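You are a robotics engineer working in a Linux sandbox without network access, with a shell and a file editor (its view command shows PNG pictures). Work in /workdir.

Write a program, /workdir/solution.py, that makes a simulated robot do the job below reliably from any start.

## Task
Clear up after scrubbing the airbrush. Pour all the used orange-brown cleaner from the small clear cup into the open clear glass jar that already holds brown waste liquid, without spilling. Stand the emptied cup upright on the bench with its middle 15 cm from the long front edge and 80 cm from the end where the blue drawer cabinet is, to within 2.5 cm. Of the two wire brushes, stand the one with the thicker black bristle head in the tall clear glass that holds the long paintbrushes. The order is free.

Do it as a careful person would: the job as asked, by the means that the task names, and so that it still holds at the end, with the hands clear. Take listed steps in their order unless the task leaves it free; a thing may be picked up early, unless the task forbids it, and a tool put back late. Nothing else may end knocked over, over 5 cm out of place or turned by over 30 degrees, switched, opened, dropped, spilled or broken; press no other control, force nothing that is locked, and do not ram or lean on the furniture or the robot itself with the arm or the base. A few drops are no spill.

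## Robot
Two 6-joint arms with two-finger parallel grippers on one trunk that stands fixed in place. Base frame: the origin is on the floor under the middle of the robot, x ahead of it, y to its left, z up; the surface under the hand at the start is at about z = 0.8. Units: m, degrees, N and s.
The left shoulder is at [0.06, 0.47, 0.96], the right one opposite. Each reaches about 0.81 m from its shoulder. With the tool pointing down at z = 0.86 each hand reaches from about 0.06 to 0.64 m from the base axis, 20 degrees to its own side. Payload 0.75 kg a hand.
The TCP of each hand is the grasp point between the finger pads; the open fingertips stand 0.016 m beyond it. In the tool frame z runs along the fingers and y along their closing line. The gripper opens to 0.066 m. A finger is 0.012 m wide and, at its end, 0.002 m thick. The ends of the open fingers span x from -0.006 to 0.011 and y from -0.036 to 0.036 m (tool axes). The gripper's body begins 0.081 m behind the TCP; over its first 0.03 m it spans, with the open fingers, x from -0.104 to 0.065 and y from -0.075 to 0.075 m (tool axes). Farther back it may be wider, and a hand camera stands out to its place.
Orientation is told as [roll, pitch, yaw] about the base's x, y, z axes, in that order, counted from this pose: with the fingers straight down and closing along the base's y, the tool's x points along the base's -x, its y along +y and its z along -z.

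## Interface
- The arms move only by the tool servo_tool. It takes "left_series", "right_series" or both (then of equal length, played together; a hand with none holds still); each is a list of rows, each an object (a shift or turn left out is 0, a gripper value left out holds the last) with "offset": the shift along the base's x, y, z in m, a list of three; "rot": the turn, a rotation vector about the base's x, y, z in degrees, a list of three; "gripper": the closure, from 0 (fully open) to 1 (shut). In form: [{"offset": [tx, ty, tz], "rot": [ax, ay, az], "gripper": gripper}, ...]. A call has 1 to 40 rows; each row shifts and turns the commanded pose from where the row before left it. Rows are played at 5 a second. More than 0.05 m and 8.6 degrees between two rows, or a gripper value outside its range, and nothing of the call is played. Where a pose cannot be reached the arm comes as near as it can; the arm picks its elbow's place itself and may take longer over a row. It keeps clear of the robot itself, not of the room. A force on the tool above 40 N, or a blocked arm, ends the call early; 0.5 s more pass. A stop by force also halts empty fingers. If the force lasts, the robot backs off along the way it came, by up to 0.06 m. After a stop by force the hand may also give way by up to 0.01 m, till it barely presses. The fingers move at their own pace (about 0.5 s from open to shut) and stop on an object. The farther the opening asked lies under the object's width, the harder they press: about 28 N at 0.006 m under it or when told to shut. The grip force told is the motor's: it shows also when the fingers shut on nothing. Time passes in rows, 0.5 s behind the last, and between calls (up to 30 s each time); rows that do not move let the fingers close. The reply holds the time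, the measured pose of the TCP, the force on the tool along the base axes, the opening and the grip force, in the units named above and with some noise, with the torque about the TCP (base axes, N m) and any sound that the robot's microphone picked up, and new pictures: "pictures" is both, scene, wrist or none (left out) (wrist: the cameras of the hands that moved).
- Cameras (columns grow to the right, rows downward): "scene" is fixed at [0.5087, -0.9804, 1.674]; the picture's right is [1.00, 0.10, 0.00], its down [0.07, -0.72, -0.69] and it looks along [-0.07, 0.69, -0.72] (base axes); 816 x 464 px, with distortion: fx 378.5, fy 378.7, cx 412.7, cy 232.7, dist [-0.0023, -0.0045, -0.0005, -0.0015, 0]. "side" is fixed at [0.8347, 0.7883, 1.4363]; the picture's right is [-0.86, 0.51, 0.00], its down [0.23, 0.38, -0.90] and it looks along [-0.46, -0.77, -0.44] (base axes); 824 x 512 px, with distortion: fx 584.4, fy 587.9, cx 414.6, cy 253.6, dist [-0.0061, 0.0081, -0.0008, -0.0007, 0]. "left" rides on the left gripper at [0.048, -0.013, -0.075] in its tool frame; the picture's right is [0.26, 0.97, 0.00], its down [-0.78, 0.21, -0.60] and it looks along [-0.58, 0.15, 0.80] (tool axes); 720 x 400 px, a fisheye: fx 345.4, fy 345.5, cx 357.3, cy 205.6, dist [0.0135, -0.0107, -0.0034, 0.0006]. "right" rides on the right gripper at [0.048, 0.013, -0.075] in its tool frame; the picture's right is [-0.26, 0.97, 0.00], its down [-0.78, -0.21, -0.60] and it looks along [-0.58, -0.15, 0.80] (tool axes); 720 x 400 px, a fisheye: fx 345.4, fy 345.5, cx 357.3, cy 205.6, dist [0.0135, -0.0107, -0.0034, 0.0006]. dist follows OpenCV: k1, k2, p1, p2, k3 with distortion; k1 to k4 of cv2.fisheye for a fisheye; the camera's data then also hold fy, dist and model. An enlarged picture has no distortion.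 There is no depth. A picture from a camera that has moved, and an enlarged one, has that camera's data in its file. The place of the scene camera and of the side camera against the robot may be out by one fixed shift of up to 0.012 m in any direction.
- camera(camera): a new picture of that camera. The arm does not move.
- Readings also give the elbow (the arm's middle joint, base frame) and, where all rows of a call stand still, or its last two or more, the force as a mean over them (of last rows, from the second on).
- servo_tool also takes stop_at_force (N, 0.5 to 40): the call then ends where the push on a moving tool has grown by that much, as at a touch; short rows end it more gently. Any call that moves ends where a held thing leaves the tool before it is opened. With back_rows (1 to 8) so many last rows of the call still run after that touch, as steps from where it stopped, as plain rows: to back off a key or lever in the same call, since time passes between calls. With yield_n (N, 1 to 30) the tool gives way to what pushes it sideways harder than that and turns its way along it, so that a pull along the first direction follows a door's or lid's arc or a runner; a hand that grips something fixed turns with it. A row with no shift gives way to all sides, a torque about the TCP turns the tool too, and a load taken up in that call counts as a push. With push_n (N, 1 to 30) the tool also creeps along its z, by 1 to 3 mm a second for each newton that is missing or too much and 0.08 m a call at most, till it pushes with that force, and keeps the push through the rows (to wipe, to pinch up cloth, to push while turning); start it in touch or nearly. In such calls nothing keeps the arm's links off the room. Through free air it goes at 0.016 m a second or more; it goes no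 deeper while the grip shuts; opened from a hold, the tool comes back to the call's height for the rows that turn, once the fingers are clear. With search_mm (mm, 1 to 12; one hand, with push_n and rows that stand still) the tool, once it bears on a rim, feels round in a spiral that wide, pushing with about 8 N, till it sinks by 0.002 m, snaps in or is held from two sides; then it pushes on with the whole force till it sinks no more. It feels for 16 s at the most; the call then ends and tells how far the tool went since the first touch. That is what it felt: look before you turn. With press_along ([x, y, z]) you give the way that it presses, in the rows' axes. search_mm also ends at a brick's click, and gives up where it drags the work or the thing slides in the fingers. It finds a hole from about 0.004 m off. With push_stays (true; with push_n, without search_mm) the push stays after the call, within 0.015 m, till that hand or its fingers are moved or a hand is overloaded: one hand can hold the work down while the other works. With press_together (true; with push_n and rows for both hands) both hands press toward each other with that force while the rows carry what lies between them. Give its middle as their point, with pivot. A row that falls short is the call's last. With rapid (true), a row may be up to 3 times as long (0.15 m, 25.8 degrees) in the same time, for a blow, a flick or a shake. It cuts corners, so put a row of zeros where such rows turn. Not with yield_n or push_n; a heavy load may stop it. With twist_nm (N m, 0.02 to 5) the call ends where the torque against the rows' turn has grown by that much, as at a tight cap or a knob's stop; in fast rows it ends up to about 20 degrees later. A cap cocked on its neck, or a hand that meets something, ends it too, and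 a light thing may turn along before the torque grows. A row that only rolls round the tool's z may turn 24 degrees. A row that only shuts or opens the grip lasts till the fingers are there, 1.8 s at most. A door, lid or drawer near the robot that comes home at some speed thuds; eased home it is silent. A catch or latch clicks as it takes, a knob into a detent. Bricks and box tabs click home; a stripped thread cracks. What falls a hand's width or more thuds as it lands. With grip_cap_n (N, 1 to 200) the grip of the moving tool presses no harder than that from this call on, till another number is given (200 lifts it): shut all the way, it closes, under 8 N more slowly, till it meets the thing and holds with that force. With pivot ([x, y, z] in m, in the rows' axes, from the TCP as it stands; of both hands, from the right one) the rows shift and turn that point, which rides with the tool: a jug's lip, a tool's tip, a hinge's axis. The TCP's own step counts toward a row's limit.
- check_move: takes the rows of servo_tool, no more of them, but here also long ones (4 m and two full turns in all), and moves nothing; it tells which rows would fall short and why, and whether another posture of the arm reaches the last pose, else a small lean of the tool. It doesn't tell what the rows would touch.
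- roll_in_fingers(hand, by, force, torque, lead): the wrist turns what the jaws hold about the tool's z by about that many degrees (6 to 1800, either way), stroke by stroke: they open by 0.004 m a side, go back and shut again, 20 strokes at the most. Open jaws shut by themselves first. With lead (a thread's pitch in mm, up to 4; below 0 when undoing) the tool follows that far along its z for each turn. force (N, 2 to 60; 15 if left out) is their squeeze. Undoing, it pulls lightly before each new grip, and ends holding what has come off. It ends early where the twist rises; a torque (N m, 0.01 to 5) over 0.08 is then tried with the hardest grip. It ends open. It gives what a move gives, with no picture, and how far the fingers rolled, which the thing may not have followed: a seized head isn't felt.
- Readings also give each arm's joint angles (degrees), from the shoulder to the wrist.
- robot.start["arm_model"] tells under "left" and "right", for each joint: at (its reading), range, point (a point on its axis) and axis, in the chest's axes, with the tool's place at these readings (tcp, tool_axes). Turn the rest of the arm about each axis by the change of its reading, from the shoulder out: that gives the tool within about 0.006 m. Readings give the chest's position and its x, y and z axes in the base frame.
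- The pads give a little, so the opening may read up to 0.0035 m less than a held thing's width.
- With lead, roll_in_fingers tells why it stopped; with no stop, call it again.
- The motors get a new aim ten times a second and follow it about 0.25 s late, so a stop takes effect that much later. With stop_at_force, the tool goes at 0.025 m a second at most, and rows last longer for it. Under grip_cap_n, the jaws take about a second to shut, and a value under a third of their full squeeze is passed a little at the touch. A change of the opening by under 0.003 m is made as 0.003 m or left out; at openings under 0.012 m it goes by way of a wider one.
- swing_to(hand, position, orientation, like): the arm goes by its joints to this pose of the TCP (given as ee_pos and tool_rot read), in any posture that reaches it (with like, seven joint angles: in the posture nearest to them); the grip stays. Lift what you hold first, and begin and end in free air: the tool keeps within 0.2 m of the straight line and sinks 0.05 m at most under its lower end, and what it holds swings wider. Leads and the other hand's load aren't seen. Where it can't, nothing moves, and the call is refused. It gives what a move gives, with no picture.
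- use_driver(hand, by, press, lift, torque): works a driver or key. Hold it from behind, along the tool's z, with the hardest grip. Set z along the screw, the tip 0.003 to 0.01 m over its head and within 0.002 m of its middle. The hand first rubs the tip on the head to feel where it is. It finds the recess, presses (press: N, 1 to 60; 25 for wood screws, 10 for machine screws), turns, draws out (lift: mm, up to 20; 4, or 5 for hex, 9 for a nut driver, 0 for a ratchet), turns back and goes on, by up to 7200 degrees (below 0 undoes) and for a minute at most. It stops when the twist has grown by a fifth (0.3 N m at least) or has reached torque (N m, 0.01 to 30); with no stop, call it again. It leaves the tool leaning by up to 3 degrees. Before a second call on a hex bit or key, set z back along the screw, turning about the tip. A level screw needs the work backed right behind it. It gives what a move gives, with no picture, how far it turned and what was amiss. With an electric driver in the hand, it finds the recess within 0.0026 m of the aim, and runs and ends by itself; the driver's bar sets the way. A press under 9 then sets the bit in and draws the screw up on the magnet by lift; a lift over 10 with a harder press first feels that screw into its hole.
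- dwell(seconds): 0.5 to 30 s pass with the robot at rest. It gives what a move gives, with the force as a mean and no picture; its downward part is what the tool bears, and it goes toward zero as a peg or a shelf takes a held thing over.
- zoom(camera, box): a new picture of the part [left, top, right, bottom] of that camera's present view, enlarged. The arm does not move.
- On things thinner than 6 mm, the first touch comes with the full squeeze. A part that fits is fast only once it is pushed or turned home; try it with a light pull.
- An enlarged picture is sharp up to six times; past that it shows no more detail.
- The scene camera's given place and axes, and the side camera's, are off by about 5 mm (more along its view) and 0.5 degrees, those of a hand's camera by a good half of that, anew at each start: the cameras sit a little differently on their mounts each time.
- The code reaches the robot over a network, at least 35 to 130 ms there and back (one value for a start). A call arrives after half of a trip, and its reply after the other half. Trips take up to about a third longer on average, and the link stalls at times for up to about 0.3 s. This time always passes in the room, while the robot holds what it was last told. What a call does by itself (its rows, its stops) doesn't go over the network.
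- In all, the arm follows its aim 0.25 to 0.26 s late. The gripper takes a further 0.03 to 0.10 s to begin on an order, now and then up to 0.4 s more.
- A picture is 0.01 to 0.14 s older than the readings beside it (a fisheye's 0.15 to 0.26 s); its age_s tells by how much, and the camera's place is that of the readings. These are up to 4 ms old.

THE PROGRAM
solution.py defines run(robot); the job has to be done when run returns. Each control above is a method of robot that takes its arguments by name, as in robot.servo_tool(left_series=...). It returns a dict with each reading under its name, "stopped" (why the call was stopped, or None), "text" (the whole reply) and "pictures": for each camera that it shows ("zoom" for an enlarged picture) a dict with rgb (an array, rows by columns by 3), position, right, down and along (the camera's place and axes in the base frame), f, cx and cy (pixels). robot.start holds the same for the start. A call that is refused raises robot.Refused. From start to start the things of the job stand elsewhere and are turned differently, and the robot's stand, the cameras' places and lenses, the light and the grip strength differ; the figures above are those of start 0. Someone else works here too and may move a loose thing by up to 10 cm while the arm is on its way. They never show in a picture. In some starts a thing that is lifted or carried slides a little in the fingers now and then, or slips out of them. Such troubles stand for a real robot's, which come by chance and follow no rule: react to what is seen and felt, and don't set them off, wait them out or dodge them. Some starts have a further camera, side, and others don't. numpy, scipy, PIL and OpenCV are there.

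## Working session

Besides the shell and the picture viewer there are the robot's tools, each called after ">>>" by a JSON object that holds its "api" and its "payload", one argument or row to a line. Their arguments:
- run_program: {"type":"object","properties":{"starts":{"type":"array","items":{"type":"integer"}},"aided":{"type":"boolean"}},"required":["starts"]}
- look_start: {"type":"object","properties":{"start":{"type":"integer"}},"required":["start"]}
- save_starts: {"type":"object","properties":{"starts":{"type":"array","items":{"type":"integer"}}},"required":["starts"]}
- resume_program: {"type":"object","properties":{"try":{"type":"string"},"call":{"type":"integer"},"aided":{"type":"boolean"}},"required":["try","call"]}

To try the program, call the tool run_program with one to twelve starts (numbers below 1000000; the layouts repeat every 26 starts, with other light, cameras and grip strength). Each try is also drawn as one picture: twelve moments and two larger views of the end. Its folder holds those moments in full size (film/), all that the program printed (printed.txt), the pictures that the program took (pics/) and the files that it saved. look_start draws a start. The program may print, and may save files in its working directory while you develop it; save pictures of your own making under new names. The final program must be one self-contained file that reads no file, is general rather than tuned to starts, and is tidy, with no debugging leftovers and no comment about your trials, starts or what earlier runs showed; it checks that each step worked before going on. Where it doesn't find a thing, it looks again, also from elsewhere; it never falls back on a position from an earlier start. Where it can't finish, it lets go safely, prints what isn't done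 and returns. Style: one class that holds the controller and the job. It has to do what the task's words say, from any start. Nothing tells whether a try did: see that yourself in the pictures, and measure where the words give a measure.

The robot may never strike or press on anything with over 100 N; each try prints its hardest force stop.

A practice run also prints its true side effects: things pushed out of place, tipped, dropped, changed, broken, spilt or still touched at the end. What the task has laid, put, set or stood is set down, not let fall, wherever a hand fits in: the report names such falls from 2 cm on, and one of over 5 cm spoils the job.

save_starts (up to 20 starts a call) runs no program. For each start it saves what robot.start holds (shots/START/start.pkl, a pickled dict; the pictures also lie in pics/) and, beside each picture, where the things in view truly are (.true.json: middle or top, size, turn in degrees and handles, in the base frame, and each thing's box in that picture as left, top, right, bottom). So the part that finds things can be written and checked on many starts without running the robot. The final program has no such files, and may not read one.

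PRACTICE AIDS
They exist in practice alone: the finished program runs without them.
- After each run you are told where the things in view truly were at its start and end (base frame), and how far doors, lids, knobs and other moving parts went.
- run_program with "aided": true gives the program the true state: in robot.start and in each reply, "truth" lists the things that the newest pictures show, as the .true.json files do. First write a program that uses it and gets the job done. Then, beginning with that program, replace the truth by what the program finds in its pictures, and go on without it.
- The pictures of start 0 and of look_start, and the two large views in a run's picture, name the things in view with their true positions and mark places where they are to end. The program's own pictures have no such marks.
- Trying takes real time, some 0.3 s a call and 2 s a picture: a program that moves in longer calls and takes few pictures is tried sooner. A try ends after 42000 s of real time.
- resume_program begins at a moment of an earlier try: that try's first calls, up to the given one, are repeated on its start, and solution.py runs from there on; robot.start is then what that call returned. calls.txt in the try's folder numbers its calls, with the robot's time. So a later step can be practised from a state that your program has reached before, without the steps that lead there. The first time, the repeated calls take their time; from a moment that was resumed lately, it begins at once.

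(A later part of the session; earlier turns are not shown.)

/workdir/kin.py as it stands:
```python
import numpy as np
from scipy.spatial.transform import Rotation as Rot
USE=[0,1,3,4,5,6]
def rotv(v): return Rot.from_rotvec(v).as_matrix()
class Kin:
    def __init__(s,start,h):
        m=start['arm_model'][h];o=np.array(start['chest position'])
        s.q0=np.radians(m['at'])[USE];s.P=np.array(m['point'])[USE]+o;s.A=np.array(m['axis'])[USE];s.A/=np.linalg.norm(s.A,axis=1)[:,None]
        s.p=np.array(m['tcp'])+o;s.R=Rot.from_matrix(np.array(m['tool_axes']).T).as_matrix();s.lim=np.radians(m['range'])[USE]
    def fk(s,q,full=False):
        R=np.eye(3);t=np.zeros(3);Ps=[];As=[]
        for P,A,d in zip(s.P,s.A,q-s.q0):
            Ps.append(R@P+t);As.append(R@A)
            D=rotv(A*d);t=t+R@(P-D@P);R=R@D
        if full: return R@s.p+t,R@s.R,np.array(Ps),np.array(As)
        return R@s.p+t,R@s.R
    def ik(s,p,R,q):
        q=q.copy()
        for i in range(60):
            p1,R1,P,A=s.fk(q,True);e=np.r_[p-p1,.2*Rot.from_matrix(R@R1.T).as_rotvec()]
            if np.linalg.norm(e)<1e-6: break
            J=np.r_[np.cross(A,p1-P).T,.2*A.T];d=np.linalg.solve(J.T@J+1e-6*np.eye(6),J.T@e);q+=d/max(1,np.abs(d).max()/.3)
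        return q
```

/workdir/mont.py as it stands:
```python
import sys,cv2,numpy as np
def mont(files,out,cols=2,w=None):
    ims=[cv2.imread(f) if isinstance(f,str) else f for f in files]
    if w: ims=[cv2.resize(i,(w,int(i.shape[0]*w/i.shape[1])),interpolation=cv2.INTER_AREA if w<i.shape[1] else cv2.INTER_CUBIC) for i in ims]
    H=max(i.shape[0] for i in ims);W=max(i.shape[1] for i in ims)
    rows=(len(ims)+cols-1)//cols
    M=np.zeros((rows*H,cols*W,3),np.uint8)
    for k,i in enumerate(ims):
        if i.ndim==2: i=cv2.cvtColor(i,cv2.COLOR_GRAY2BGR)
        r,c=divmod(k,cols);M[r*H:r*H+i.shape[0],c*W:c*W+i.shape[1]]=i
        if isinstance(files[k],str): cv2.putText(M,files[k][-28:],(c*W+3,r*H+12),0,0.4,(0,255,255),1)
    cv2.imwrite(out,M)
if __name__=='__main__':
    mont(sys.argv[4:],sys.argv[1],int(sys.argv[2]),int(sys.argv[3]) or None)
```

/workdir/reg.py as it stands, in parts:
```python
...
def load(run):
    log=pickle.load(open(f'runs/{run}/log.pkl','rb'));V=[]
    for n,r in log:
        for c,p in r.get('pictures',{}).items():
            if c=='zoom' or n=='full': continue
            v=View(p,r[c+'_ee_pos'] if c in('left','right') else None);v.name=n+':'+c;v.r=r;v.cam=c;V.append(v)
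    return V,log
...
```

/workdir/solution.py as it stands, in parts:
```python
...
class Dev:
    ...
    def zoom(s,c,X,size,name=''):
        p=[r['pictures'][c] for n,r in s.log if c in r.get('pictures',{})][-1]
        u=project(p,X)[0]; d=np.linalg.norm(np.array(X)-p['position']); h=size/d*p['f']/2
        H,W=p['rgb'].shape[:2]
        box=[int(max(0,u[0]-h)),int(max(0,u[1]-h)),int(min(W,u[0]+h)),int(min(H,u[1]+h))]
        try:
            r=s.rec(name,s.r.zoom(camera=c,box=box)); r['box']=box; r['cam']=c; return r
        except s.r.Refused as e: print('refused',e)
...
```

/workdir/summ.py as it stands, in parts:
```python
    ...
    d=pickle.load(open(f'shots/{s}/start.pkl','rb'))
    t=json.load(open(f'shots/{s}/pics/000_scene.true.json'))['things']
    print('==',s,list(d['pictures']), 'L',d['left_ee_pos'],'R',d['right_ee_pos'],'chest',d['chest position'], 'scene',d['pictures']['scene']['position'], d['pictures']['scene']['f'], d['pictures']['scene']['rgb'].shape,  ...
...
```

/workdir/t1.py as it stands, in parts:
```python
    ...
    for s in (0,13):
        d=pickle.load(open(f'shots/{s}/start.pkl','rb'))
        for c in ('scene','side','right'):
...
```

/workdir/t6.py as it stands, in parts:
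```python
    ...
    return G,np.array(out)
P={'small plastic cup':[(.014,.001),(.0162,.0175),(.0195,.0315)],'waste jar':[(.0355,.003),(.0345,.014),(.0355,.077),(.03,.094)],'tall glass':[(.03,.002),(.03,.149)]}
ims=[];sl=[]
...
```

View /workdir/v/a.png

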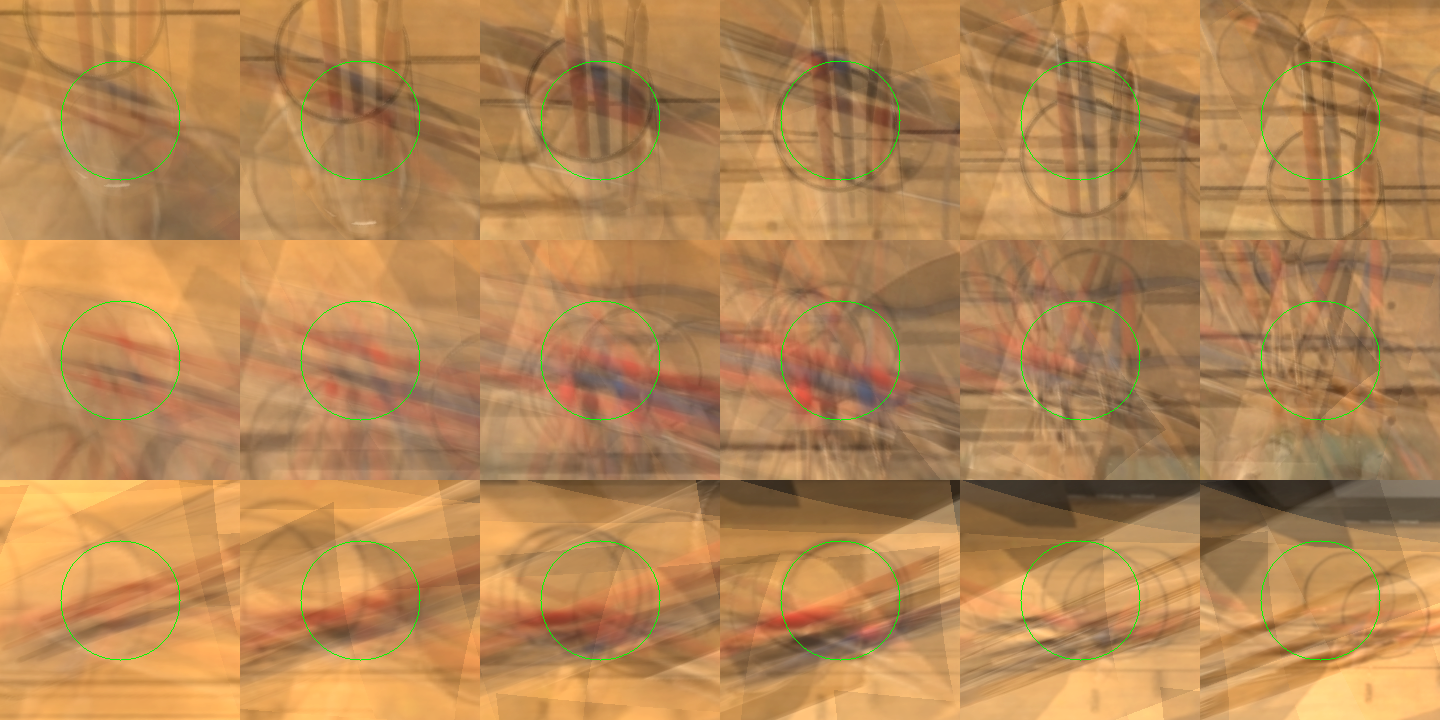

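```bash
cd /workdir; mkdir -p src
cat > geo.py <<'E'
import numpy as np
from types import SimpleNamespace as Bag
from scipy.spatial.transform import Rotation
X, Y, Z = np.eye(3)
DEG=np.pi/180
JOINTS=[0,1,3,4,5,6]
def norm(v): return np.linalg.norm(v,axis=-1)
def unit(v): return v/norm(v)[...,None]
def turn(axis,angle):
    k=np.cross(np.eye(3),axis);a=np.asarray(angle,float)[...,None,None]
    return np.eye(3)+np.sin(a)*k+(1-np.cos(a))*(k@k)
def apply(R,v): return (R@np.asarray(v)[...,None])[...,0]
def inv(R): return np.swapaxes(R,-1,-2)
def angle_about(axis,u,v): return np.arctan2(np.cross(u,v)@axis,(u*v).sum(-1)-(u@axis)*(v@axis))
def aim(az,tilt,lean=0.,roll=0.): return turn(Z,az)@turn(X,lean)@turn(Y,-np.asarray(tilt))@np.diag([-1.,1,-1])@turn(Z,roll)
def arm_of(start,h):
    m=start['arm_model'][h];o=np.array(start['chest position'])
    return Bag(zero=np.radians(m['at'])[JOINTS],points=np.array(m['point'])[JOINTS]+o,axes=unit(np.array(m['axis'])[JOINTS]),tcp=np.array(m['tcp'])+o,R=Rotation.from_matrix(np.array(m['tool_axes']).T).as_matrix(),limits=np.radians(m['range'])[JOINTS])
def inverse(arm,p,R):
    a,(sh,el,wr)=arm.axes,arm.points[[1,2,4]];up,fo,z=el-sh,wr-el,arm.R[:,2]
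    M=R@arm.R.T;w=p+apply(M,wr-arm.tcp)-sh
    d1=angle_about(a[0],wr-sh,w);w=apply(turn(a[0],-d1),w)
    d3=np.arccos(np.clip((norm(w)**2-up@up-fo@fo)/(2*norm(up)*norm(fo)),-1,1))-angle_about(a[2],up,fo)
    d2=angle_about(a[1],up+apply(turn(a[2],d3),fo),w)
    M=inv(turn(a[0],d1)@turn(a[1],d2+d3))@M;t=apply(M,z)
    d5=np.arccos(np.clip(t@unit(fo),-1,1))-angle_about(a[4],fo,z)
    d4=angle_about(a[3],apply(turn(a[4],d5),z),t)
    d6=angle_about(a[5],arm.R[:,0],apply(inv(turn(a[3],d4)@turn(a[4],d5))@M,arm.R[:,0]))
    return (arm.zero+np.stack([d1,d2,d3,d4,d5,d6],-1)+np.pi)%(2*np.pi)-np.pi
def box(xs,ys,zs,step=.016):
    return np.stack(np.meshgrid(*[np.linspace(a,b,int(abs(b-a)/step)+2) for a,b in(xs,ys,zs)]),-1).reshape(-1,3)
def hand(w):
    P=[(.002+x*min(.006+.335*d,.029),s*(w/2+y*min(.002+.46*d,.026)),.016-d) for d in np.linspace(0,.076,16) for x in(-1,0,1) for y in(0,1) for s in(-1,1)]
    return np.vstack([P,box((-.028,.028),(-.077,.077),(-.065,-.108)),box((.04,.067),(-.025,.025),(-.067,-.093)),box((-.112,-.03),(-.025,.025),(-.088,-.145),.03),box((-.03,.03),(-.03,.03),(-.11,-.22),.04)])
E
cat > t7.py <<'E'
from geo import *
import pickle,json,sys
from kin import Kin
rng=np.random.default_rng(0);H=hand(.012).astype(np.float32);H=H[(H[:,2]>-.095)]
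def slack(arm,q):
    lo=arm.limits[:,0]+5*DEG;hi=arm.limits[:,1]-4*DEG;lo[2]=18*DEG;lo[4]=14*DEG
    return np.minimum(q-lo,hi-q).min(-1)
for s in range(0,26,2):
    st=pickle.load(open(f'shots/{s}/start.pkl','rb'));g=[t for t in json.load(open(f'shots/{s}/pics/000_scene.true.json'))['things'] if t['name']=='tall glass'][0]
    c=np.r_[g['centre'][:2],.95];az=(g['yaw']+np.array([18,49,97,134]))*DEG;o=f'{s:2} {g["centre"][:2]} side {(g["yaw"]+255)%360-180:5.0f}'
    if s==0:
        A=arm_of(st,'left');K=Kin(st,'left');q=np.array([.5,.3,1,.7,.8,-1]);print(inverse(A,*K.fk(q))-q)
    def clear(P):
        r=np.hypot(P[...,0],P[...,1]);z=P[...,2]
        d=np.where(z<0,.028-r,np.hypot(np.maximum(.028-r,0),z))
        zz=np.minimum(z,.089);rr=.024+.115*zz
        for a in az: d=np.minimum(d,np.sqrt((P[...,0]-rr*np.float32(np.cos(a)))**2+(P[...,1]-rr*np.float32(np.sin(a)))**2+(z-zz)**2)-.0045)
        return d.min(-1)
    for beta in (0,38):
      d=np.array([-np.sin(beta*DEG),0,np.cos(beta*DEG)]);B=np.array([.002,0,.013])+np.linspace(.02,.09,6)[:,None]*d;o+=f' |b{beta}'
      for h in('left','right'):
        A=arm_of(st,h);x=rng.uniform(-1,1,(6000,6))*[.9,.9,3.14,.02,.02,.02]+[0,0,0,0,0,-.005]
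        for it in range(14):
            R=Rotation.from_rotvec(np.c_[x[:,:2],0*x[:,0]]).as_matrix()@aim(x[:,2],0);p=x[:,3:]-R@[.002,0,.013]
            sl=slack(A,inverse(A,p+c,R));k=np.argsort(-np.minimum(sl,0),kind='stable')[:500];x,R,p,sl=x[k],R[k],p[k],sl[k]
            Pb=p[:,None]+B@inv(R);cl=np.minimum(clear((p[:,None]+H@inv(R)).astype(np.float32))-.003,clear(Pb)-.002)
            cost=Pb[:,-1,2]+.137+5*np.maximum(-cl,0)+np.maximum(-sl,0);k=np.argsort(cost)[:25];b=k[0]
            best=(cost[b],np.hypot(*x[b,:2])/DEG)
            x=np.r_[x[k],np.repeat(x[k],16,0)+rng.normal(size=(400,6))*np.array([.15,.15,.3,.004,.004,.005])*.88**it]
        o+=f' {h[0]} {best[0]*100:4.1f}cm t{best[1]:2.0f}'
    print(o,flush=True)
E
time python3 t7.py
```

```text
[-1.10374056e-04  4.15479579e-05  1.96242839e-04  1.19565463e-03
  2.70211305e-04 -9.81094080e-04]
 0 [0.408, 0.073] side    34 |b0 l  3.3cm t11 r  5.1cm t21 |b38 l  4.0cm t31 r  4.0cm t33
 2 [0.369, 0.095] side    39 |b0 l  3.3cm t 8 r  4.8cm t18 |b38 l  4.0cm t33 r  3.9cm t32
 4 [0.433, 0.252] side   147 |b0 l  3.2cm t 5 r 15.1cm t13 |b38 l  4.0cm t32 r 15.8cm t31
 6 [0.484, 0.092] side    86 |b0 l  3.3cm t12 r  6.6cm t28 |b38 l  4.3cm t27 r  4.2cm t38
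 8 [0.307, 0.138] side   132 |b0 l  3.3cm t 7 r  5.3cm t22 |b38 l  4.0cm t33 r  4.1cm t34
10 [0.451, 0.187] side  -152 |b0 l  3.3cm t 7 r  8.1cm t42 |b38 l  4.0cm t33 r 13.9cm t46
12 [0.383, 0.182] side   -31 |b0 l  3.4cm t12 r  7.1cm t33 |b38 l  4.0cm t33 r  5.4cm t42
14 [0.374, 0.178] side   -48 |b0 l  3.5cm t 2 r  7.1cm t31 |b38 l  4.0cm t34 r  5.9cm t43
16 [0.392, 0.072] side   -21 |b0 l  3.3cm t 9 r  5.1cm t16 |b38 l  4.0cm t31 r  4.2cm t33
18 [0.507, 0.148] side  -152 |b0 l  3.3cm t 9 r  8.2cm t43 |b38 l  4.2cm t31 r 13.9cm t46
20 [0.386, 0.043] side  -140 |b0 l  3.2cm t 8 r  3.4cm t10 |b38 l  4.0cm t34 r  4.6cm t24
22 [0.378, 0.21] side   130 |b0 l  3.6cm t 7 r  7.7cm t39 |b38 l  4.0cm t31 r 13.9cm t44
24 [0.428, 0.139] side    97 |b0 l  3.3cm t 9 r  6.8cm t29 |b38 l  4.0cm t35 r  4.4cm t37
real	0m6.112s
user	0m6.095s
sys	0m0.188s
```

```bash
cd /workdir
cat > src/a_head.py <<'E'
"""Clear up after scrubbing an airbrush.

The cameras and joint readings are first calibrated on the grain of the bench. The cup is
then emptied into the waste jar and stood at its place, and the thick wire brush is stood
head up in the tall glass. Lengths are in metres and angles in radians.
"""
from types import SimpleNamespace as Record

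import cv2
import numpy as np
from scipy.spatial.transform import Rotation

X, Y, Z = np.eye(3)
DEG = np.pi / 180
HANDS = ("right", "left")
BENCH = 0.8

# The arm: the real ones of its seven readings, and the margins kept from their limits.
JOINTS = [0, 1, 3, 4, 5, 6]
LEAST_ELBOW, LEAST_WRIST, LIMIT_MARGIN = 31 * DEG, 14 * DEG, 4 * DEG
FULL_OPENING = 0.066
FINGERTIP = np.array([0.002, 0.0, 0.016])

# How far off may be: six joint readings, a camera's turn and place on its mount, an arm's foot.
HAND_DOUBT = np.r_[np.array([1, 0.7, 0.7, 3.5, 1.7, 1.7, 0.4, 0.4, 0.4]) * DEG, [0.004] * 3, [0.001] * 3]
FIXED_DOUBT = np.r_[np.full(9, 0.4 * DEG), [0.008] * 3, [0.001] * 3]
PICTURE_DOUBT = np.r_[np.full(3, 0.12 * DEG), [0.0006] * 3]


E
cat > src/b_geometry.py <<'E'
# ---------------------------------------------------------------- geometry

def norm(v):
    return np.linalg.norm(v, axis=-1)


def unit(v):
    return v / norm(v)[..., None]


def inv(rot):
    return np.swapaxes(rot, -1, -2)


def apply(rot, v):
    return (rot @ np.asarray(v)[..., None])[..., 0]


def turn(axis, angle):
    """Rotation matrices about one axis, for any number of angles."""
    cross = np.cross(np.eye(3), axis)
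    angle = np.asarray(angle, float)[..., None, None]
    return np.eye(3) + np.sin(angle) * cross + (1 - np.cos(angle)) * (cross @ cross)


def from_vector(v):
    return Rotation.from_rotvec(v).as_matrix()


def to_vector(rot):
    return Rotation.from_matrix(rot).as_rotvec()


def from_axes(axes):
    return Rotation.from_matrix(np.array(axes).T).as_matrix()


def angle_about(axis, u, v):
    return np.arctan2(np.cross(u, v) @ axis, (u * v).sum(-1) - (u @ axis) * (v @ axis))


def aim(heading, tilt=0.0, lean=0.0):
    """A tool that points down, then tilts toward its heading and leans to the left of it."""
    return turn(Z, heading) @ turn(X, lean) @ turn(-Y, tilt) @ np.diag([-1.0, 1.0, -1.0])


def combinations(*values):
    return [v.ravel() for v in np.meshgrid(*values, indexing="ij")]


def box(xs, ys, zs, step):
    return np.transpose(combinations(*[np.linspace(a, b, int((b - a) / step) + 2) for a, b in (xs, ys, zs)]))


def grid(low, high, step, z=BENCH):
    """Points of a level plane: rows along x, columns along y."""
    x, y = np.meshgrid(np.arange(low[0], high[0], step), np.arange(low[1], high[1], step), indexing="ij")
    return np.stack([x, y, np.full(x.shape, z)], -1)


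def hand_shape(opening):
    """Points on the fingers, rail, camera, housing and wrist, in the tool's frame."""
    back, edge, outer, side = combinations(np.linspace(0, 0.076, 16), [-1, 0, 1], [0, 1], [-1, 1])
    fingers = FINGERTIP + np.c_[edge * np.minimum(0.006 + 0.335 * back, 0.029),
                                side * (opening / 2 + outer * np.minimum(0.002 + 0.46 * back, 0.026)), -back]
    return np.vstack([fingers,
                      box((-0.028, 0.028), (-0.077, 0.077), (-0.108, -0.065), 0.022),
                      box((0.04, 0.067), (-0.025, 0.025), (-0.093, -0.067), 0.02),
                      box((-0.112, -0.03), (-0.025, 0.025), (-0.145, -0.088), 0.03),
                      box((-0.03, 0.03), (-0.03, 0.03), (-0.23, -0.11), 0.04)])


def forward(arm, q):
    """The TCP's place and turn at these joint angles, and each joint's point and axis."""
    rot, shift, points, axes = np.eye(3), np.zeros(3), [], []
    for point, axis, angle in zip(arm.points, arm.axes, np.moveaxis(q - arm.zero, -1, 0)):
        points.append(rot @ point + shift)
        axes.append(rot @ axis)
        step = turn(axis, angle)
        shift, rot = shift + apply(rot, point - step @ point), rot @ step
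    return rot @ arm.tcp + shift, rot @ arm.rot, points, axes


def inverse(arm, place, rot):
    """Joint angles for TCP poses, with the elbow up and the wrist bent forward."""
    axes, (shoulder, elbow, wrist) = arm.axes, arm.points[[1, 2, 4]]
    upper, fore, across, along = elbow - shoulder, wrist - elbow, arm.rot[:, 0], arm.rot[:, 2]
    rest = rot @ arm.rot.T
    reach = place + rest @ (wrist - arm.tcp) - shoulder
    waist = angle_about(axes[0], wrist - shoulder, reach)
    reach = apply(turn(axes[0], -waist), reach)
    cosine = (norm(reach) ** 2 - upper @ upper - fore @ fore) / (2 * norm(upper) * norm(fore))
    bend = np.arccos(np.clip(cosine, -1, 1)) - angle_about(axes[2], upper, fore)
    lift = angle_about(axes[1], upper + turn(axes[2], bend) @ fore, reach)
    rest = inv(turn(axes[0], waist) @ turn(axes[1], lift + bend)) @ rest
    pitch = np.arccos(np.clip(rest @ along @ unit(fore), -1, 1)) - angle_about(axes[4], fore, along)
    twist = angle_about(axes[3], turn(axes[4], pitch) @ along, rest @ along)
    roll = angle_about(axes[5], across, inv(turn(axes[3], twist) @ turn(axes[4], pitch)) @ rest @ across)
    q = arm.zero + np.stack([waist, lift, bend, twist, pitch, roll], -1)
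    return (q + np.pi) % (2 * np.pi) - np.pi


def slack(arm, q):
    """How far the nearest joint is from a limit; below zero where a pose is out of reach."""
    return np.minimum(q - arm.limits[:, 0], arm.limits[:, 1] - q).min(-1)


# ---------------------------------------------------------------- pictures

def project(view, points):
    local = (points - view.place) @ view.rot
    k = view.dist
    if view.fisheye:
        radius = np.hypot(local[..., 0], local[..., 1]) + 1e-12
        angle = np.minimum(np.arctan2(radius, local[..., 2]), 1.5)
        s = angle * angle
        flat = local[..., :2] * (angle * (1 + s * (k[0] + s * (k[1] + s * (k[2] + s * k[3])))) / radius)[..., None]
    else:
        flat = np.clip(local[..., :2] / np.maximum(local[..., 2:], 1e-4), -9, 9)
        if k is not None:
            s = np.minimum((flat ** 2).sum(-1, keepdims=True), 2)
            skew = np.array([k[3], k[2]])
            flat = flat * (1 + s * (k[0] + s * k[1]) + 2 * (flat @ skew)[..., None]) + s * skew
    return (flat * view.focal + view.centre).astype(np.float32)


def in_picture(view, pixels):
    rows, columns = view.rgb.shape[:2]
    u, v = pixels[..., 0], pixels[..., 1]
    return (u > 1) & (u < columns - 2) & (v > 1) & (v < rows - 2)


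def flatten(view, plane):
    """The picture drawn on a grid of points, and which of them it shows."""
    pixels = project(view, plane)
    seen = in_picture(view, pixels)
    image = cv2.remap(view.rgb, pixels, None, cv2.INTER_LINEAR, borderMode=cv2.BORDER_REPLICATE)
    shrink = norm(plane[1, 0] - plane[0, 0]) * view.focal[0] / norm(plane - view.place)
    for factor in (2, 4, 8):
        coarse = seen & (shrink > 0.75 * factor)
        if coarse.any():
            image[coarse] = cv2.remap(blur(view.rgb, 0.4 * factor), pixels, None, cv2.INTER_LINEAR)[coarse]
    if view.free is not None:
        seen &= cv2.remap(view.free, pixels, None, cv2.INTER_NEAREST) > 0
    return image, seen


def blur(image, sigma):
    return cv2.GaussianBlur(image, (0, 0), sigma)


def morph(mask, operation, radius):
    disc = cv2.getStructuringElement(cv2.MORPH_ELLIPSE, (2 * round(radius) + 1,) * 2)
    return cv2.morphologyEx(mask.astype(np.uint8), operation, disc) > 0


def shades(image):
    """Brightness, redness and yellowness on log scales, so that exposure only shifts them."""
    red, green, blue = np.moveaxis(np.log(image.astype(np.float32) + 12), -1, 0)
    return np.stack([(red + green + blue) / 3, 3 * (red - green), 2 * (green - blue)], -1)


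def wooden(image):
    red, green, blue = np.moveaxis(image.astype(np.float32), -1, 0)
    return (red > 75) & (red > 1.45 * blue) & (red > 1.08 * green) & (red < 1.75 * green) & (green > 1.12 * blue)


def grain(view, plane):
    """The fine pattern of the bench's top as this picture shows it."""
    step = norm(plane[1, 0] - plane[0, 0])
    image, seen = flatten(view, plane)
    sharp = norm(plane - view.place) ** 2 < 0.007 * view.focal[0] * (view.place[2] - BENCH)
    mask = morph(wooden(image) & seen, cv2.MORPH_CLOSE, 0.008 / step) & seen & sharp
    mask = morph(mask, cv2.MORPH_ERODE, 0.003 / step).astype(np.float32)
    tones = shades(image) * mask[..., None]
    fine, broad = [blur(tones, sigma) / (blur(mask, sigma)[..., None] + 1e-4) for sigma in (1.1, 5)]
    return Record(pattern=np.tanh((fine - broad) / 0.06) * mask[..., None], mask=mask,
                  view=view, place=view.place, rot=view.rot)


def match_grain(one, other, plane, reach, half=14):
    """Rays of two pictures that meet on the same spots of the bench, or None."""
    step, size = norm(plane[1, 0] - plane[0, 0]), 2 * half + 1
    reach = round(reach / step)
    usable = (cv2.blur(one.mask, (size, size)) > 0.85) & (cv2.blur(other.mask, (size, size)) > 0.6)
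    usable = usable[half:-half, half:-half]
    stride = max(8, round(np.sqrt(usable.sum() / 120)))
    padded = cv2.copyMakeBorder(other.pattern, reach, reach, reach, reach, cv2.BORDER_CONSTANT)
    pairs = []
    for i, j in np.argwhere(usable[::stride, ::stride]) * stride:
        fit = cv2.matchTemplate(padded[i:i + size + 2 * reach, j:j + size + 2 * reach],
                                one.pattern[i:i + size, j:j + size], cv2.TM_CCORR_NORMED)
        _, best, _, (b, a) = cv2.minMaxLoc(fit)
        if best < 0.55 or not (0 < a < 2 * reach and 0 < b < 2 * reach):
            continue
        near = fit[a - 1:a + 2, b - 1:b + 2]
        skew = (near[0, 2] + near[2, 0] - near[2, 2] - near[0, 0]) / 4
        bend = np.array([[2 * best - near[2, 1] - near[0, 1], skew], [skew, 2 * best - near[1, 2] - near[1, 0]]])
        if np.linalg.eigvalsh(bend)[0] > 0.008:
            rest = np.linalg.solve(bend, [near[2, 1] - near[0, 1], near[1, 2] - near[1, 0]]) / 2
            spot = plane[i + half, j + half]
            pairs.append((spot, spot + np.r_[np.array([a, b]) - reach + np.clip(rest, -1, 1), 0] * step))
    if len(pairs) < 12:
        return None
    pairs = np.array(pairs)
    _, agree = cv2.findHomography(pairs[:, 0, :2], pairs[:, 1, :2], cv2.RANSAC, 1.3 * step)
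    if agree is None or agree.sum() < max(12, 0.4 * len(pairs)):
        return None
    pairs = pairs[agree.ravel() > 0]
    return [(side.view, (pairs[:, k] - side.place) @ side.rot) for k, side in enumerate((one, other))]


def bench_hits(view, rays):
    """Where rays meet the bench, and how that changes as the camera turns and shifts."""
    rays = rays @ view.rot.T
    reach = rays * (BENCH - view.place[2]) / rays[:, 2:]
    slide = np.eye(3)[:2] - (rays[:, :2] / rays[:, 2:])[..., None] * Z
    return (view.place + reach)[:, :2], np.concatenate([np.cross(reach[:, None], slide), slide], -1)


E
cat > src/d_control.py <<'E'
class Cleanup:
    """The robot's controller and the job."""

    def __init__(self, robot):
        self.robot = robot
        self.reading = robot.start
        self.arms = {hand: self.read_arm(hand) for hand in HANDS}
        self.errors = {camera: np.zeros(len(HAND_DOUBT)) for camera in robot.start["pictures"]}
        self.fixed = [camera for camera in self.errors if camera not in HANDS]
        self.first = {camera: self.new_view(camera, picture) for camera, picture in robot.start["pictures"].items()}
        self.views, self.links, self.grains = [], [], []
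        self.plane = None
        self.places = {}
        self.paintbrushes = None

    # ------------------------------------------------------------ readings

    def read_arm(self, hand):
        start = self.robot.start
        model, origin, chest = start["arm_model"][hand], start["chest position"], np.array(start["chest axes"])
        limits = np.radians(model["range"])[JOINTS] + [LIMIT_MARGIN, -LIMIT_MARGIN]
        limits[[2, 4], 0] = LEAST_ELBOW, LEAST_WRIST
        return Record(zero=np.radians(model["at"])[JOINTS], limits=limits,
                      points=np.array(model["point"])[JOINTS] @ chest + origin,
                      axes=unit(np.array(model["axis"])[JOINTS] @ chest),
                      tcp=model["tcp"] @ chest + origin, rot=from_axes(model["tool_axes"] @ chest),
                      lag=np.zeros(6), load=np.zeros((0, 3)))

    def read_pose(self, hand):
        """The TCP's place and turn as they are read, and joint angles that agree with them."""
        place = np.array(self.reading[hand + "_ee_pos"])
        rot = Rotation.from_euler("xyz", self.reading[hand + "_tool_rot"], degrees=True).as_matrix() @ aim(0.0)
        q = np.radians(self.reading[hand + "_joint angles"])[JOINTS]
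        near, near_rot, points, axes = forward(self.arms[hand], q)
        change = np.c_[np.cross(axes, near - points), 0.2 * np.array(axes)]
        miss = np.r_[place - near, 0.2 * to_vector(rot @ near_rot.T)]
        return place, rot, q + np.linalg.solve(change @ change.T + 1e-5 * np.eye(6), change @ miss)

    def joints(self, hand):
        return self.read_pose(hand)[2] + self.errors[hand][:6]

    def pose(self, hand, q=None):
        """The TCP's calibrated place and turn, now or at the given joint angles."""
        place, rot, _, _ = forward(self.arms[hand], self.joints(hand) if q is None else q)
        return place + self.errors[hand][12:], rot

    def solve(self, hand, place, rot):
        return inverse(self.arms[hand], place - self.errors[hand][12:], rot)

    def opening(self, hand):
        return self.reading[hand + "_width"]

    # ------------------------------------------------------------ motion

    def servo(self, hand, rows, **options):
        self.reading = self.robot.servo_tool(**{hand + "_series": rows}, **options)
        return self.reading["stopped"]

    def grip(self, hand, opening, force=200):
        closure = float(np.clip(1 - opening / FULL_OPENING, 0, 1))
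        self.servo(hand, [{"gripper": closure}] * 8, grip_cap_n=force)

    def play(self, hand, q):
        """How far each joint trails its command before friction lets it move."""
        arm = self.arms[hand]
        reach = norm((forward(arm, q)[0] - arm.points[1])[:2])
        return np.array([0.15, 0.25 + 1.3 * reach, 0.3, 0.15, 0.2, 0.15]) * DEG

    def follow(self, hand, path, chunk=12, **options):
        """Go through joint angles, one to a row; each chunk starts from the measured pose."""
        arm = self.arms[hand]
        before = self.joints(hand)
        for part in np.array_split(path, -(-len(path) // chunk)):
            q, lag = self.joints(hand), arm.lag
            aims = [q + lag]
            for goal in part + np.linspace(1, 0, len(part) + 1)[1:, None] ** 2 * (q - before):
                play = self.play(hand, goal)
                lag, q = np.clip(lag + 6 * (goal - q), -play, play), goal
                aims += list(self.sweep(hand, aims[-1], goal + lag, 0.045, 8 * DEG))
            places, rots, _, _ = forward(arm, np.array(aims) - self.errors[hand][:6])
            rows = [{"offset": shift.tolist(), "rot": (spin / DEG).tolist()}
                    for shift, spin in zip(np.diff(places, axis=0), to_vector(rots[1:] @ inv(rots[:-1])))]
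            stopped = self.servo(hand, rows + [{}], **options)
            arm.lag, before = np.clip(aims[-1] - self.joints(hand), -play, play), part[-1]
            if stopped:
                return stopped
        return None

    def sweep(self, hand, start, goal, step=0.035, swing=6.5 * DEG):
        """Evenly spaced joint angles from start to goal."""
        places, rots = self.pose(hand, np.linspace(start, goal, 9))
        pace = max(norm(np.diff(places, axis=0)).max() / step, norm(to_vector(rots[1:] @ inv(rots[:-1]))).max() / swing)
        return np.linspace(start, goal, int(8 * pace) + 2)[1:]

    def line(self, hand, place, rot, step=0.02, swing=5 * DEG, start=None):
        """Joint angles that take the TCP straight to a pose."""
        here, here_rot = self.pose(hand, start)
        spin = to_vector(rot @ here_rot.T)
        parts = np.linspace(0, 1, int(max(norm(place - here) / step, norm(spin) / swing)) + 2)[1:, None]
        return self.solve(hand, here + parts * (place - here), from_vector(parts * spin) @ here_rot)

    def go(self, hand, path, **options):
        if slack(self.arms[hand], path).min() < min(-LIMIT_MARGIN, slack(self.arms[hand], self.joints(hand))):
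            raise RuntimeError(f"the {hand} arm cannot reach that far")
        stopped = self.follow(hand, path, **options)
        if stopped:
            raise RuntimeError(f"the {hand} arm {stopped}")

    def move(self, hand, place, rot, step=0.02, within=None):
        """Go straight to a pose; with a tolerance, make up for what the soft joints fall short."""
        for _ in range(6 if within else 1):
            self.go(hand, self.line(hand, place, rot, step))
            if within and norm(self.pose(hand)[0] - place) < within:
                break

    def clearance(self, hand, q, ignore=(), opening=None, load=None):
        """The gap between the hand, its load and forearm and all that stands on the bench."""
        arm = self.arms[hand]
        place, rot, joints, _ = forward(arm, q)
        shape = np.vstack([hand_shape(self.opening(hand) if opening is None else opening),
                           arm.load if load is None else load])
        forearm = np.moveaxis(np.linspace(joints[2], joints[4], 12), 0, -2) - 0.03 * Z
        points = np.concatenate([place[..., None, :] + shape @ inv(rot), forearm], -2)
        gap = points[..., 2] - BENCH - LOW_THINGS if "bench" not in ignore else np.ones(points.shape[:-1])
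        for name, centre in self.places.items():
            if name not in ignore:
                apart = norm(points[..., :2] - centre[:2])
                for radius, height in OUTLINES[name]:
                    gap = np.minimum(gap, np.maximum(apart - radius, points[..., 2] - BENCH - height))
        return gap.min(-1)

    def raised(self, hand, q):
        """A posture above q and drawn in toward the shoulder, higher than all on the bench."""
        place = self.pose(hand, q)[0]
        shoulder = self.arms[hand].points[1]
        out = (place - shoulder) * [1, 1, 0]
        above = shoulder * [1, 1, 0] + unit(out) * np.clip(norm(out), 0.25, 0.52) + (BENCH + 0.33) * Z
        high = self.solve(hand, above, aim(angle_about(Z, X, out), 15 * DEG))
        return np.r_[high[:5], q[5]]

    def travel(self, hand, goal):
        """Go to a posture by the first of several ways that keeps clear."""
        start = self.joints(hand)
        up, down = self.raised(hand, start), self.raised(hand, goal)
        wanted = min(0.04, self.clearance(hand, np.array([start, goal])).min() - 0.003)
        ways = []
        for via in ([], [up], [down], [up, down]):
            stops = [start, *via, goal]
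            path = np.vstack([self.sweep(hand, a, b) for a, b in zip(stops, stops[1:])])
            ways.append((min(self.clearance(hand, path).min(), wanted), path))
        gap, path = max(ways, key=lambda way: way[0])
        if gap < min(0.005, wanted):
            raise RuntimeError(f"no clear way for the {hand} arm")
        self.go(hand, path)

    def park(self, hand):
        shoulder = self.arms[hand].points[1]
        self.travel(hand, self.solve(hand, np.r_[shoulder[:2] + [0.24, 0], BENCH + 0.34], aim(0.0, 10 * DEG)))

    # ------------------------------------------------------------ cameras and calibration

    def new_view(self, camera, picture):
        view = Record(camera=camera, rgb=picture["rgb"], dist=picture.get("dist"),
                      fisheye=picture.get("model") == "fisheye", centre=np.array([picture["cx"], picture["cy"]]),
                      focal=np.array([picture["f"], picture.get("fy", picture["f"])]),
                      offset=np.array(picture["position"]), q=None, free=None, error=np.zeros(6),
                      axes=from_axes([picture["right"], picture["down"], picture["along"]]))
        if camera in HANDS:
            place, rot, view.q = self.read_pose(camera)
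            view.offset, view.axes = (view.offset - place) @ rot, rot.T @ view.axes
        self.place_view(view)
        if camera in HANDS:
            view.free = self.beside_fingers(view)
        return view

    def place_view(self, view):
        """Set a picture's calibrated pose; return how it turns and shifts with each error."""
        error = self.errors[view.camera]
        mount = error[6:12] + view.error
        place, rot, points, axes = np.zeros(3), np.eye(3), np.zeros((6, 3)), np.zeros((6, 3))
        if view.q is not None:
            place, rot, points, axes = forward(self.arms[view.camera], view.q + error[:6])
        view.place = place + rot @ (view.offset + mount[3:]) + error[12:]
        view.rot = rot @ from_vector(mount[:3]) @ view.axes
        on_mount = np.kron(np.eye(2), rot)
        return np.c_[np.c_[axes, np.cross(axes, view.place - points)].T, on_mount, np.eye(6)[:, 3:], on_mount]

    def beside_fingers(self, view):
        """The part of a hand's picture that its fingers leave free."""
        place, rot = self.pose(view.camera)
        shape = hand_shape(self.opening(view.camera) + 1e-4)
        shape = shape[shape[:, 2] > -0.062]
        outline = np.zeros(view.rgb.shape[:2], np.uint8)
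        for side in (-1, 1):
            finger = shape[shape[:, 1] * side > 0, None] + 0.008 * np.r_[np.eye(3), -np.eye(3)]
            pixels = project(view, place + finger.reshape(-1, 3) @ rot.T)
            cv2.fillConvexPoly(outline, cv2.convexHull(pixels.astype(np.int32)), 1)
        grey = morph(~wooden(view.rgb) & (view.rgb.max(-1) < 130), cv2.MORPH_OPEN, 2)
        return (~morph(grey & (outline > 0), cv2.MORPH_DILATE, 3)).astype(np.uint8)

    def picture(self, camera):
        return self.new_view(camera, self.robot.camera(camera=camera)["pictures"][camera])

    def outlook(self, camera, q=None):
        """A camera's pose and lens, now or at the given joint angles, without a new picture."""
        view = Record(**vars(self.first[camera]))
        view.error = np.zeros(6)
        if camera in HANDS:
            view.q = (self.joints(camera) if q is None else q) - self.errors[camera][:6]
        self.place_view(view)
        return view

    def close_ups(self, cameras, points):
        """Enlarged pictures of these points from those of the cameras that have them in view."""
        views = []
        for camera in cameras:
            whole = self.outlook(camera)
            pixels = project(whole, points)
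            if in_picture(whole, pixels).mean() > 0.4:
                size = np.array(whole.rgb.shape[1::-1])
                frame = np.r_[np.maximum(pixels.min(0) - 12, 0), np.minimum(pixels.max(0) + 12, size)]
                reply = self.robot.zoom(camera=camera, box=[int(edge) for edge in frame])
                views.append(self.new_view(camera, reply["pictures"]["zoom"]))
        return views

    def adjust(self, rounds):
        """Fit the errors of joints and mounts so that all pictures agree on the bench's grain."""
        errors = list(self.errors.values()) + [view.error for view in self.views]
        doubt = np.concatenate([HAND_DOUBT if camera in HANDS else FIXED_DOUBT for camera in self.errors]
                               + [PICTURE_DOUBT * (1 if view.camera in HANDS else 0.05) for view in self.views])
        slots = np.split(np.arange(len(doubt)), np.cumsum([len(error) for error in errors])[:-1])
        slot = {id(error): numbers for error, numbers in zip(errors, slots)}
        for _ in range(rounds):
            effect = {id(view): self.place_view(view) for view in self.views}
            stiffness, pull = np.diag(doubt ** -2), -np.concatenate(errors) / doubt ** 2
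            for (one, rays), (other, other_rays) in self.links:
                (spots, change), (other_spots, other_change) = bench_hits(one, rays), bench_hits(other, other_rays)
                miss = spots - other_spots
                weight = 1 / np.hypot(0.0015, norm(miss) * min(1.5, 0.001 / np.median(norm(miss))))
                change = np.concatenate([change @ effect[id(one)], -other_change @ effect[id(other)]], -1)
                change = (change * weight[:, None, None]).reshape(miss.size, -1)
                numbers = np.concatenate([slot[id(error)] for view in (one, other)
                                          for error in (self.errors[view.camera], view.error)])
                np.add.at(stiffness, np.ix_(numbers, numbers), change.T @ change)
                np.add.at(pull, numbers, -change.T @ (miss * weight[:, None]).ravel())
            step = np.linalg.solve(stiffness, pull)
            for error, numbers in zip(errors, slots):
                error += step[numbers]
        for view in self.views:
            self.place_view(view)

    def link(self, new, known, plane, reach, most):
        """Tie a picture to those that share most of the bench with it; return how many it was tied to."""
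        shared = sorted(known, key=lambda other: -(other.mask[::4, ::4] * new.mask[::4, ::4]).sum())
        links = [match_grain(new, other, plane, reach) for other in shared[:most]]
        links = [link for link in links if link]
        self.links += links
        return len(links)

    def calibrate(self, views):
        self.views = list(views)
        for step, reach in ((0.0025, 0.09), (0.0015, 0.012)):
            self.plane, self.links = grid((0.12, -1.1), (0.82, 0.8), step), []
            self.grains = [grain(view, self.plane) for view in views]
            for count, new in enumerate(self.grains):
                self.link(new, self.grains[:count], self.plane, reach, 6)
            self.adjust(6)
        tied = {id(view): view.camera for link in self.links for view, _ in link}
        return all(list(tied.values()).count(hand) >= 3 for hand in HANDS)

    def look(self, hand):
        """A hand's picture, which also refines the calibration for this posture."""
        self.reading = self.robot.dwell(seconds=0.5)
        view = self.picture(hand)
        if self.link(grain(view, self.plane), self.grains, self.plane, 0.012, 3):
            self.views.append(view)
            self.adjust(3)
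        return view

    def survey(self):
        """Picture the bench from above in varied postures and calibrate on these pictures."""
        views = [self.first[hand] for hand in HANDS]
        for hand in HANDS:
            shoulder = self.arms[hand].points[1]
            inward = -np.sign(shoulder[1])
            for ahead, aside, height, heading, tilt in SURVEY:
                place = np.r_[shoulder[:2] + [ahead, inward * aside], BENCH + height]
                self.travel(hand, self.solve(hand, place, aim(inward * heading * DEG, tilt * DEG)))
                self.reading = self.robot.dwell(seconds=0.5)
                views.append(self.picture(hand))
            self.park(hand)
        views = [self.picture(camera) for camera in self.fixed] + views
        if not self.calibrate(views):
            raise RuntimeError("the cameras could not be calibrated on the bench")
        return views

E
cat > src/a_things.py <<'E'
# Postures to look from: metres ahead of the shoulder, inward and over the bench; heading and tilt.
SURVEY = [(0.33, 0.28, 0.32, 20, -8), (0.38, 0.22, 0.31, 100, 0), (0.38, 0.14, 0.31, 165, -10),
          (0.34, 0.24, 0.31, -75, 10), (0.30, -0.16, 0.32, -45, -5)]

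# Outlines to keep clear of, as (radius, height), and the height of the odds and ends that lie about.
OUTLINES = {"cup": [(0.02, 0.032)], "jar": [(0.037, 0.096)], "glass": [(0.033, 0.15), (0.04, 0.242)]}
LOW_THINGS = 0.03


E
cat > dev0.py <<'E'


import pickle, time, sys, traceback
np.set_printoptions(precision=4, suppress=True, linewidth=200)
LOG = open('log.txt', 'w')
def log(*a): print(*a, file=LOG, flush=True)
class Spy:
    def __init__(s, r): s.r = r; s.start = r.start; s.Refused = r.Refused; s.calls = [('start', {}, r.start)]; s.t = 0
    def __getattr__(s, n):
        def f(**k):
            r = getattr(s.r, n)(**k); s.calls.append((n, k, r)); s.t = r.get('time', s.t)
            if r.get('stopped'): log('   STOP call', len(s.calls) - 1, r['stopped'])
            for l in r['text'].split('\n'):
                if n in ('servo_tool', 'dwell') and not l.startswith(('left', 'right', 'chest', 'time', 'stopped')): log('   TEXT call', len(s.calls) - 1, l[:200])
            return r
        return f
    def truth(s, name):
        for n, k, r in s.calls[::-1]:
            for x in r.get('truth') or []:
                if x['name'] == name: return x
def show(c, h, tag):
    p, R = c.pose(h); r = c.reading
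    log(f'{tag} call {len(c.robot.calls)-1} t {r["time"]}', p, 'q', np.round(c.joints(h) / DEG), 'F', r[h + '_wrist_force'], 'w', r[h + '_width'], r[h + '_finger_force'])
def errs(c):
    for h in HANDS: log('  err', h, np.round(c.errors[h][:9] / DEG, 1), np.round(c.errors[h][9:] * 1e3, 1))
def run(robot):
    spy = Spy(robot); t = time.time()
    try: trial(Cleanup(spy), spy)
    except Exception: log(traceback.format_exc()); print(traceback.format_exc()[-400:])
    finally:
        log('real', time.time() - t, 'cpu', time.process_time()); pickle.dump(spy.calls, open('calls.pkl', 'wb'))
E
cat > exp4.py <<'E'
def trial(c, spy):
    c.survey(); errs(c); h = 'right'; arm = c.arms[h]
    for k, n in (('cup', 'small plastic cup'), ('jar', 'waste jar'), ('glass', 'tall glass')): c.places[k] = np.r_[spy.truth(n)['centre'][:2], BENCH]
    cube = lambda p, s: p + box((-s, s), (-s, s), (-s, s), 1)
    cup = c.places.pop('cup'); az = angle_about(Z, X, cup - arm.points[1]); tilt = 42 * DEG; R = aim(az, tilt); G = np.array([.002, 0, .003])
    P = cup + .030 * Z - R @ G
    c.travel(h, c.solve(h, P - .04 * R[:, 2] + .05 * Z, R)); show(c, h, 'pre'); c.look(h); errs(c); c.close_ups([h], cube(cup + .016 * Z, .025))
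    c.grip(h, .056)
    c.move(h, P - .015 * R[:, 2] + .02 * Z, R, .01, .002); show(c, h, 'near'); c.look(h); errs(c); c.close_ups([h], cube(cup + .016 * Z, .025))
    c.move(h, P, R, .006, .001); show(c, h, 'at'); log(P)
    c.close_ups([h, 'side'], cube(cup + .016 * Z, .03))
    c.grip(h, 0, 6); show(c, h, 'grip'); c.close_ups([h, 'side', 'scene'], cube(cup + .016 * Z, .03)); log(spy.truth('small plastic cup'))
    c.move(h, P + .05 * Z, R, .008); show(c, h, 'lift')
    c.move(h, P + .16 * Z - .05 * turn(Z, az)[:, 0], R, .015, .005); show(c, h, 'lift'); c.picture(h); c.close_ups([h, 'side'], cube(c.pose(h)[0] - .016 * Z, .03)); log(spy.truth('small plastic cup'))
    phi = np.arange(0, 121, 2.5) * DEG; psi = np.arange(-180, 180, 10)[:, None] * DEG
    Rc = turn(Z, psi) @ turn(Y, phi); Rt = aim(psi, tilt - phi)
    lip = c.places['jar'] + (.095 + np.interp(phi / DEG, [0, 40, 75], [.042, .031, .015]))[:, None] * Z - .006 * turn(Z, psi)[..., 0]
    Q = c.solve(h, lip - .019 * Rc[..., 0] - Rt @ G, Rt); sl = slack(arm, Q).min(-1); cl = c.clearance(h, Q[:, ::4], ['jar']).min(-1); jump = np.abs(np.diff(Q, axis=1)).max((1, 2))
    log([(round(a / DEG), round(s / DEG), round(x, 2), round(j / DEG)) for a, s, x, j in zip(psi[:, 0].tolist(), sl.tolist(), cl.tolist(), jump.tolist()) if s > 0])
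    k = np.argmax(np.minimum(sl, cl * 5) - jump); Q = Q[k]
    p0, R0 = c.pose(h, Q[0]); c.move(h, p0 + .03 * Z, R0, .015); show(c, h, 'over'); c.picture(h); c.move(h, p0, R0, .008, .002); show(c, h, 'over'); log(p0)
    for i in range(0, 48, 6):
        c.go(h, Q[i + 1:i + 7]); show(c, h, f'pour {phi[i+6]/DEG:.0f}'); log('  miss', c.pose(h)[0] - c.pose(h, Q[i + 6])[0]); c.picture(h); c.close_ups(['side'], cube(c.places['jar'] + .1 * Z, .05)); log(spy.truth('small plastic cup'))
    c.go(h, Q[::-2]); c.move(h, p0 + .04 * Z, R0); c.picture(h); c.close_ups([h], cube(c.pose(h)[0] - .016 * Z, .03))
    goal = np.array(spy.truth('front bench strip')['top']) + .01 * X
    Rt = aim(psi[:, 0], tilt); Q = c.solve(h, goal + .03 * Z - Rt @ G, Rt); k = np.argmax(np.minimum(slack(arm, Q), 8 * c.clearance(h, Q, ['bench'])))
    p, R = c.pose(h, Q[k]); c.travel(h, c.solve(h, p + .1 * Z, R)); c.move(h, p + .015 * Z, R, .015, .003); show(c, h, 'above')
    c.follow(h, c.line(h, p - .005 * Z, R, .002), stop_at_force=3); show(c, h, 'down'); log(p)
    c.grip(h, .056); c.move(h, p + .08 * Z, R); c.picture(h); c.close_ups([h, 'side', 'scene'], cube(goal + .016 * Z, .03)); log(spy.truth('small plastic cup'))
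    c.places['cup'] = goal
    head = np.array(spy.truth('big cleaning brush')['centre']) + .04 * X; head[2] = BENCH
    R = aim(np.pi, 0, -15 * DEG); P = head + .001 * Z - R @ FINGERTIP
    c.travel(h, c.solve(h, P + .06 * Z, R)); c.grip(h, .02); c.look(h); errs(c); c.move(h, P + .012 * Z, R, .01, .002)
    c.follow(h, c.line(h, P - .005 * Z, R, .002), stop_at_force=3); show(c, h, 'touch'); log(P)
    c.grip(h, 0, 10); show(c, h, 'grip'); c.close_ups([h, 'side'], cube(head, .03)); c.move(h, P + .08 * Z, R); show(c, h, 'lift'); c.picture(h); log(spy.truth('big cleaning brush'))
    arm.load = FINGERTIP + np.linspace(0, -.09, 6)[:, None] * X
    g = c.places['glass']; side = (spy.truth('tall glass')['yaw'] + 75) * DEG; T = g - .008 * turn(Z, side)[:, 0] + .165 * Z
    Rt = aim(psi[:, 0], -80 * DEG); Q = c.solve(h, T - Rt @ FINGERTIP, Rt); Q2 = c.solve(h, T + .11 * Z - Rt @ FINGERTIP, Rt)
    sc = np.minimum(np.minimum(slack(arm, Q), slack(arm, Q2)), .1) + .02 * (Rt[..., 2] @ turn(Z, side)[:, 0]); k = np.argmax(sc); log(sc, k)
    c.move(h, P + .15 * Z - .05 * Y, R); c.travel(h, c.raised(h, Q2[k])); c.travel(h, c.solve(h, T + .2 * Z - .03 * Y - Rt[k] @ FINGERTIP, Rt[k])); c.move(h, *c.pose(h, Q2[k]), .01, .002); c.close_ups(['side'], cube(T, .1)); log(spy.truth('big cleaning brush'))
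    c.move(h, *c.pose(h, Q[k]), .006, .002); c.close_ups(['side'], cube(T, .1)); log(spy.truth('big cleaning brush'))
    c.grip(h, .02); c.close_ups(['side'], cube(T - .07 * Z, .1)); log(spy.truth('big cleaning brush')); c.move(h, *c.pose(h, Q2[k]))
E
cat > build.sh <<'E'
#!/bin/bash
cd /workdir; cat src/*.py > solution.py; if [ -n "$1" ]; then cat dev0.py "$@" >> solution.py; fi; python3 -m py_compile solution.py
E
chmod +x build.sh; ./build.sh exp4.py; cat > fake.py <<'E'
import pickle,glob,numpy as np
from types import SimpleNamespace
exec(''.join(open(f).read() for f in sorted(glob.glob('/workdir/src/*.py'))))
np.set_printoptions(precision=4, suppress=True, linewidth=200)
def shot(s): return Cleanup(SimpleNamespace(start=pickle.load(open(f'/workdir/shots/{s}/start.pkl','rb'))))
E
python3 -c "
from fake import *
import json
c=shot(0)
for h in HANDS:
  sh=c.arms[h].points[1];i=-np.sign(sh[1])
  for a,b,z,hd,t in SURVEY: q=c.solve(h,np.r_[sh[:2]+[a,i*b],BENCH+z],aim(i*hd*DEG,t*DEG));print(h,(q/DEG).round(),slack(c.arms[h],q)//DEG)
for s in (0,16,19,20,21,13): print(s,[(t['centre'],t['yaw']+75) for t in json.load(open(f'shots/{s}/pics/000_scene.true.json'))['things'] if t['name']=='tall glass'])
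"
```

```text
right [ 39.  25.  44.   3. 119.  20.] 2.0
right [ 30.  18.  55.   0. 106. -70.] 15.0
right [  23.    4.   76.   -6.   92. -142.] 28.0
right [ 40.  16.  60. -10. 108. 112.] 13.0
right [-29.   1.  78.   1. 106.  16.] 15.0
left [ 39.  25.  44.   3. 119.  20.] 2.0
left [ 30.  18.  55.  -0. 106. -70.] 15.0
left [  23.    4.   76.   -6.   92. -142.] 28.0
left [ 40.  16.  60. -10. 108. 112.] 13.0
left [-29.   1.  78.   1. 106.  16.] 15.0
0 [([0.408, 0.073, 0.875], 34.0)]
16 [([0.392, 0.072, 0.875], -21.0)]
19 [([0.404, 0.032, 0.875], 55.0)]
20 [([0.386, 0.043, 0.875], 220.0)]
21 [([0.369, 0.073, 0.875], -6.0)]
13 [([0.321, 0.094, 0.875], -5.0)]
```

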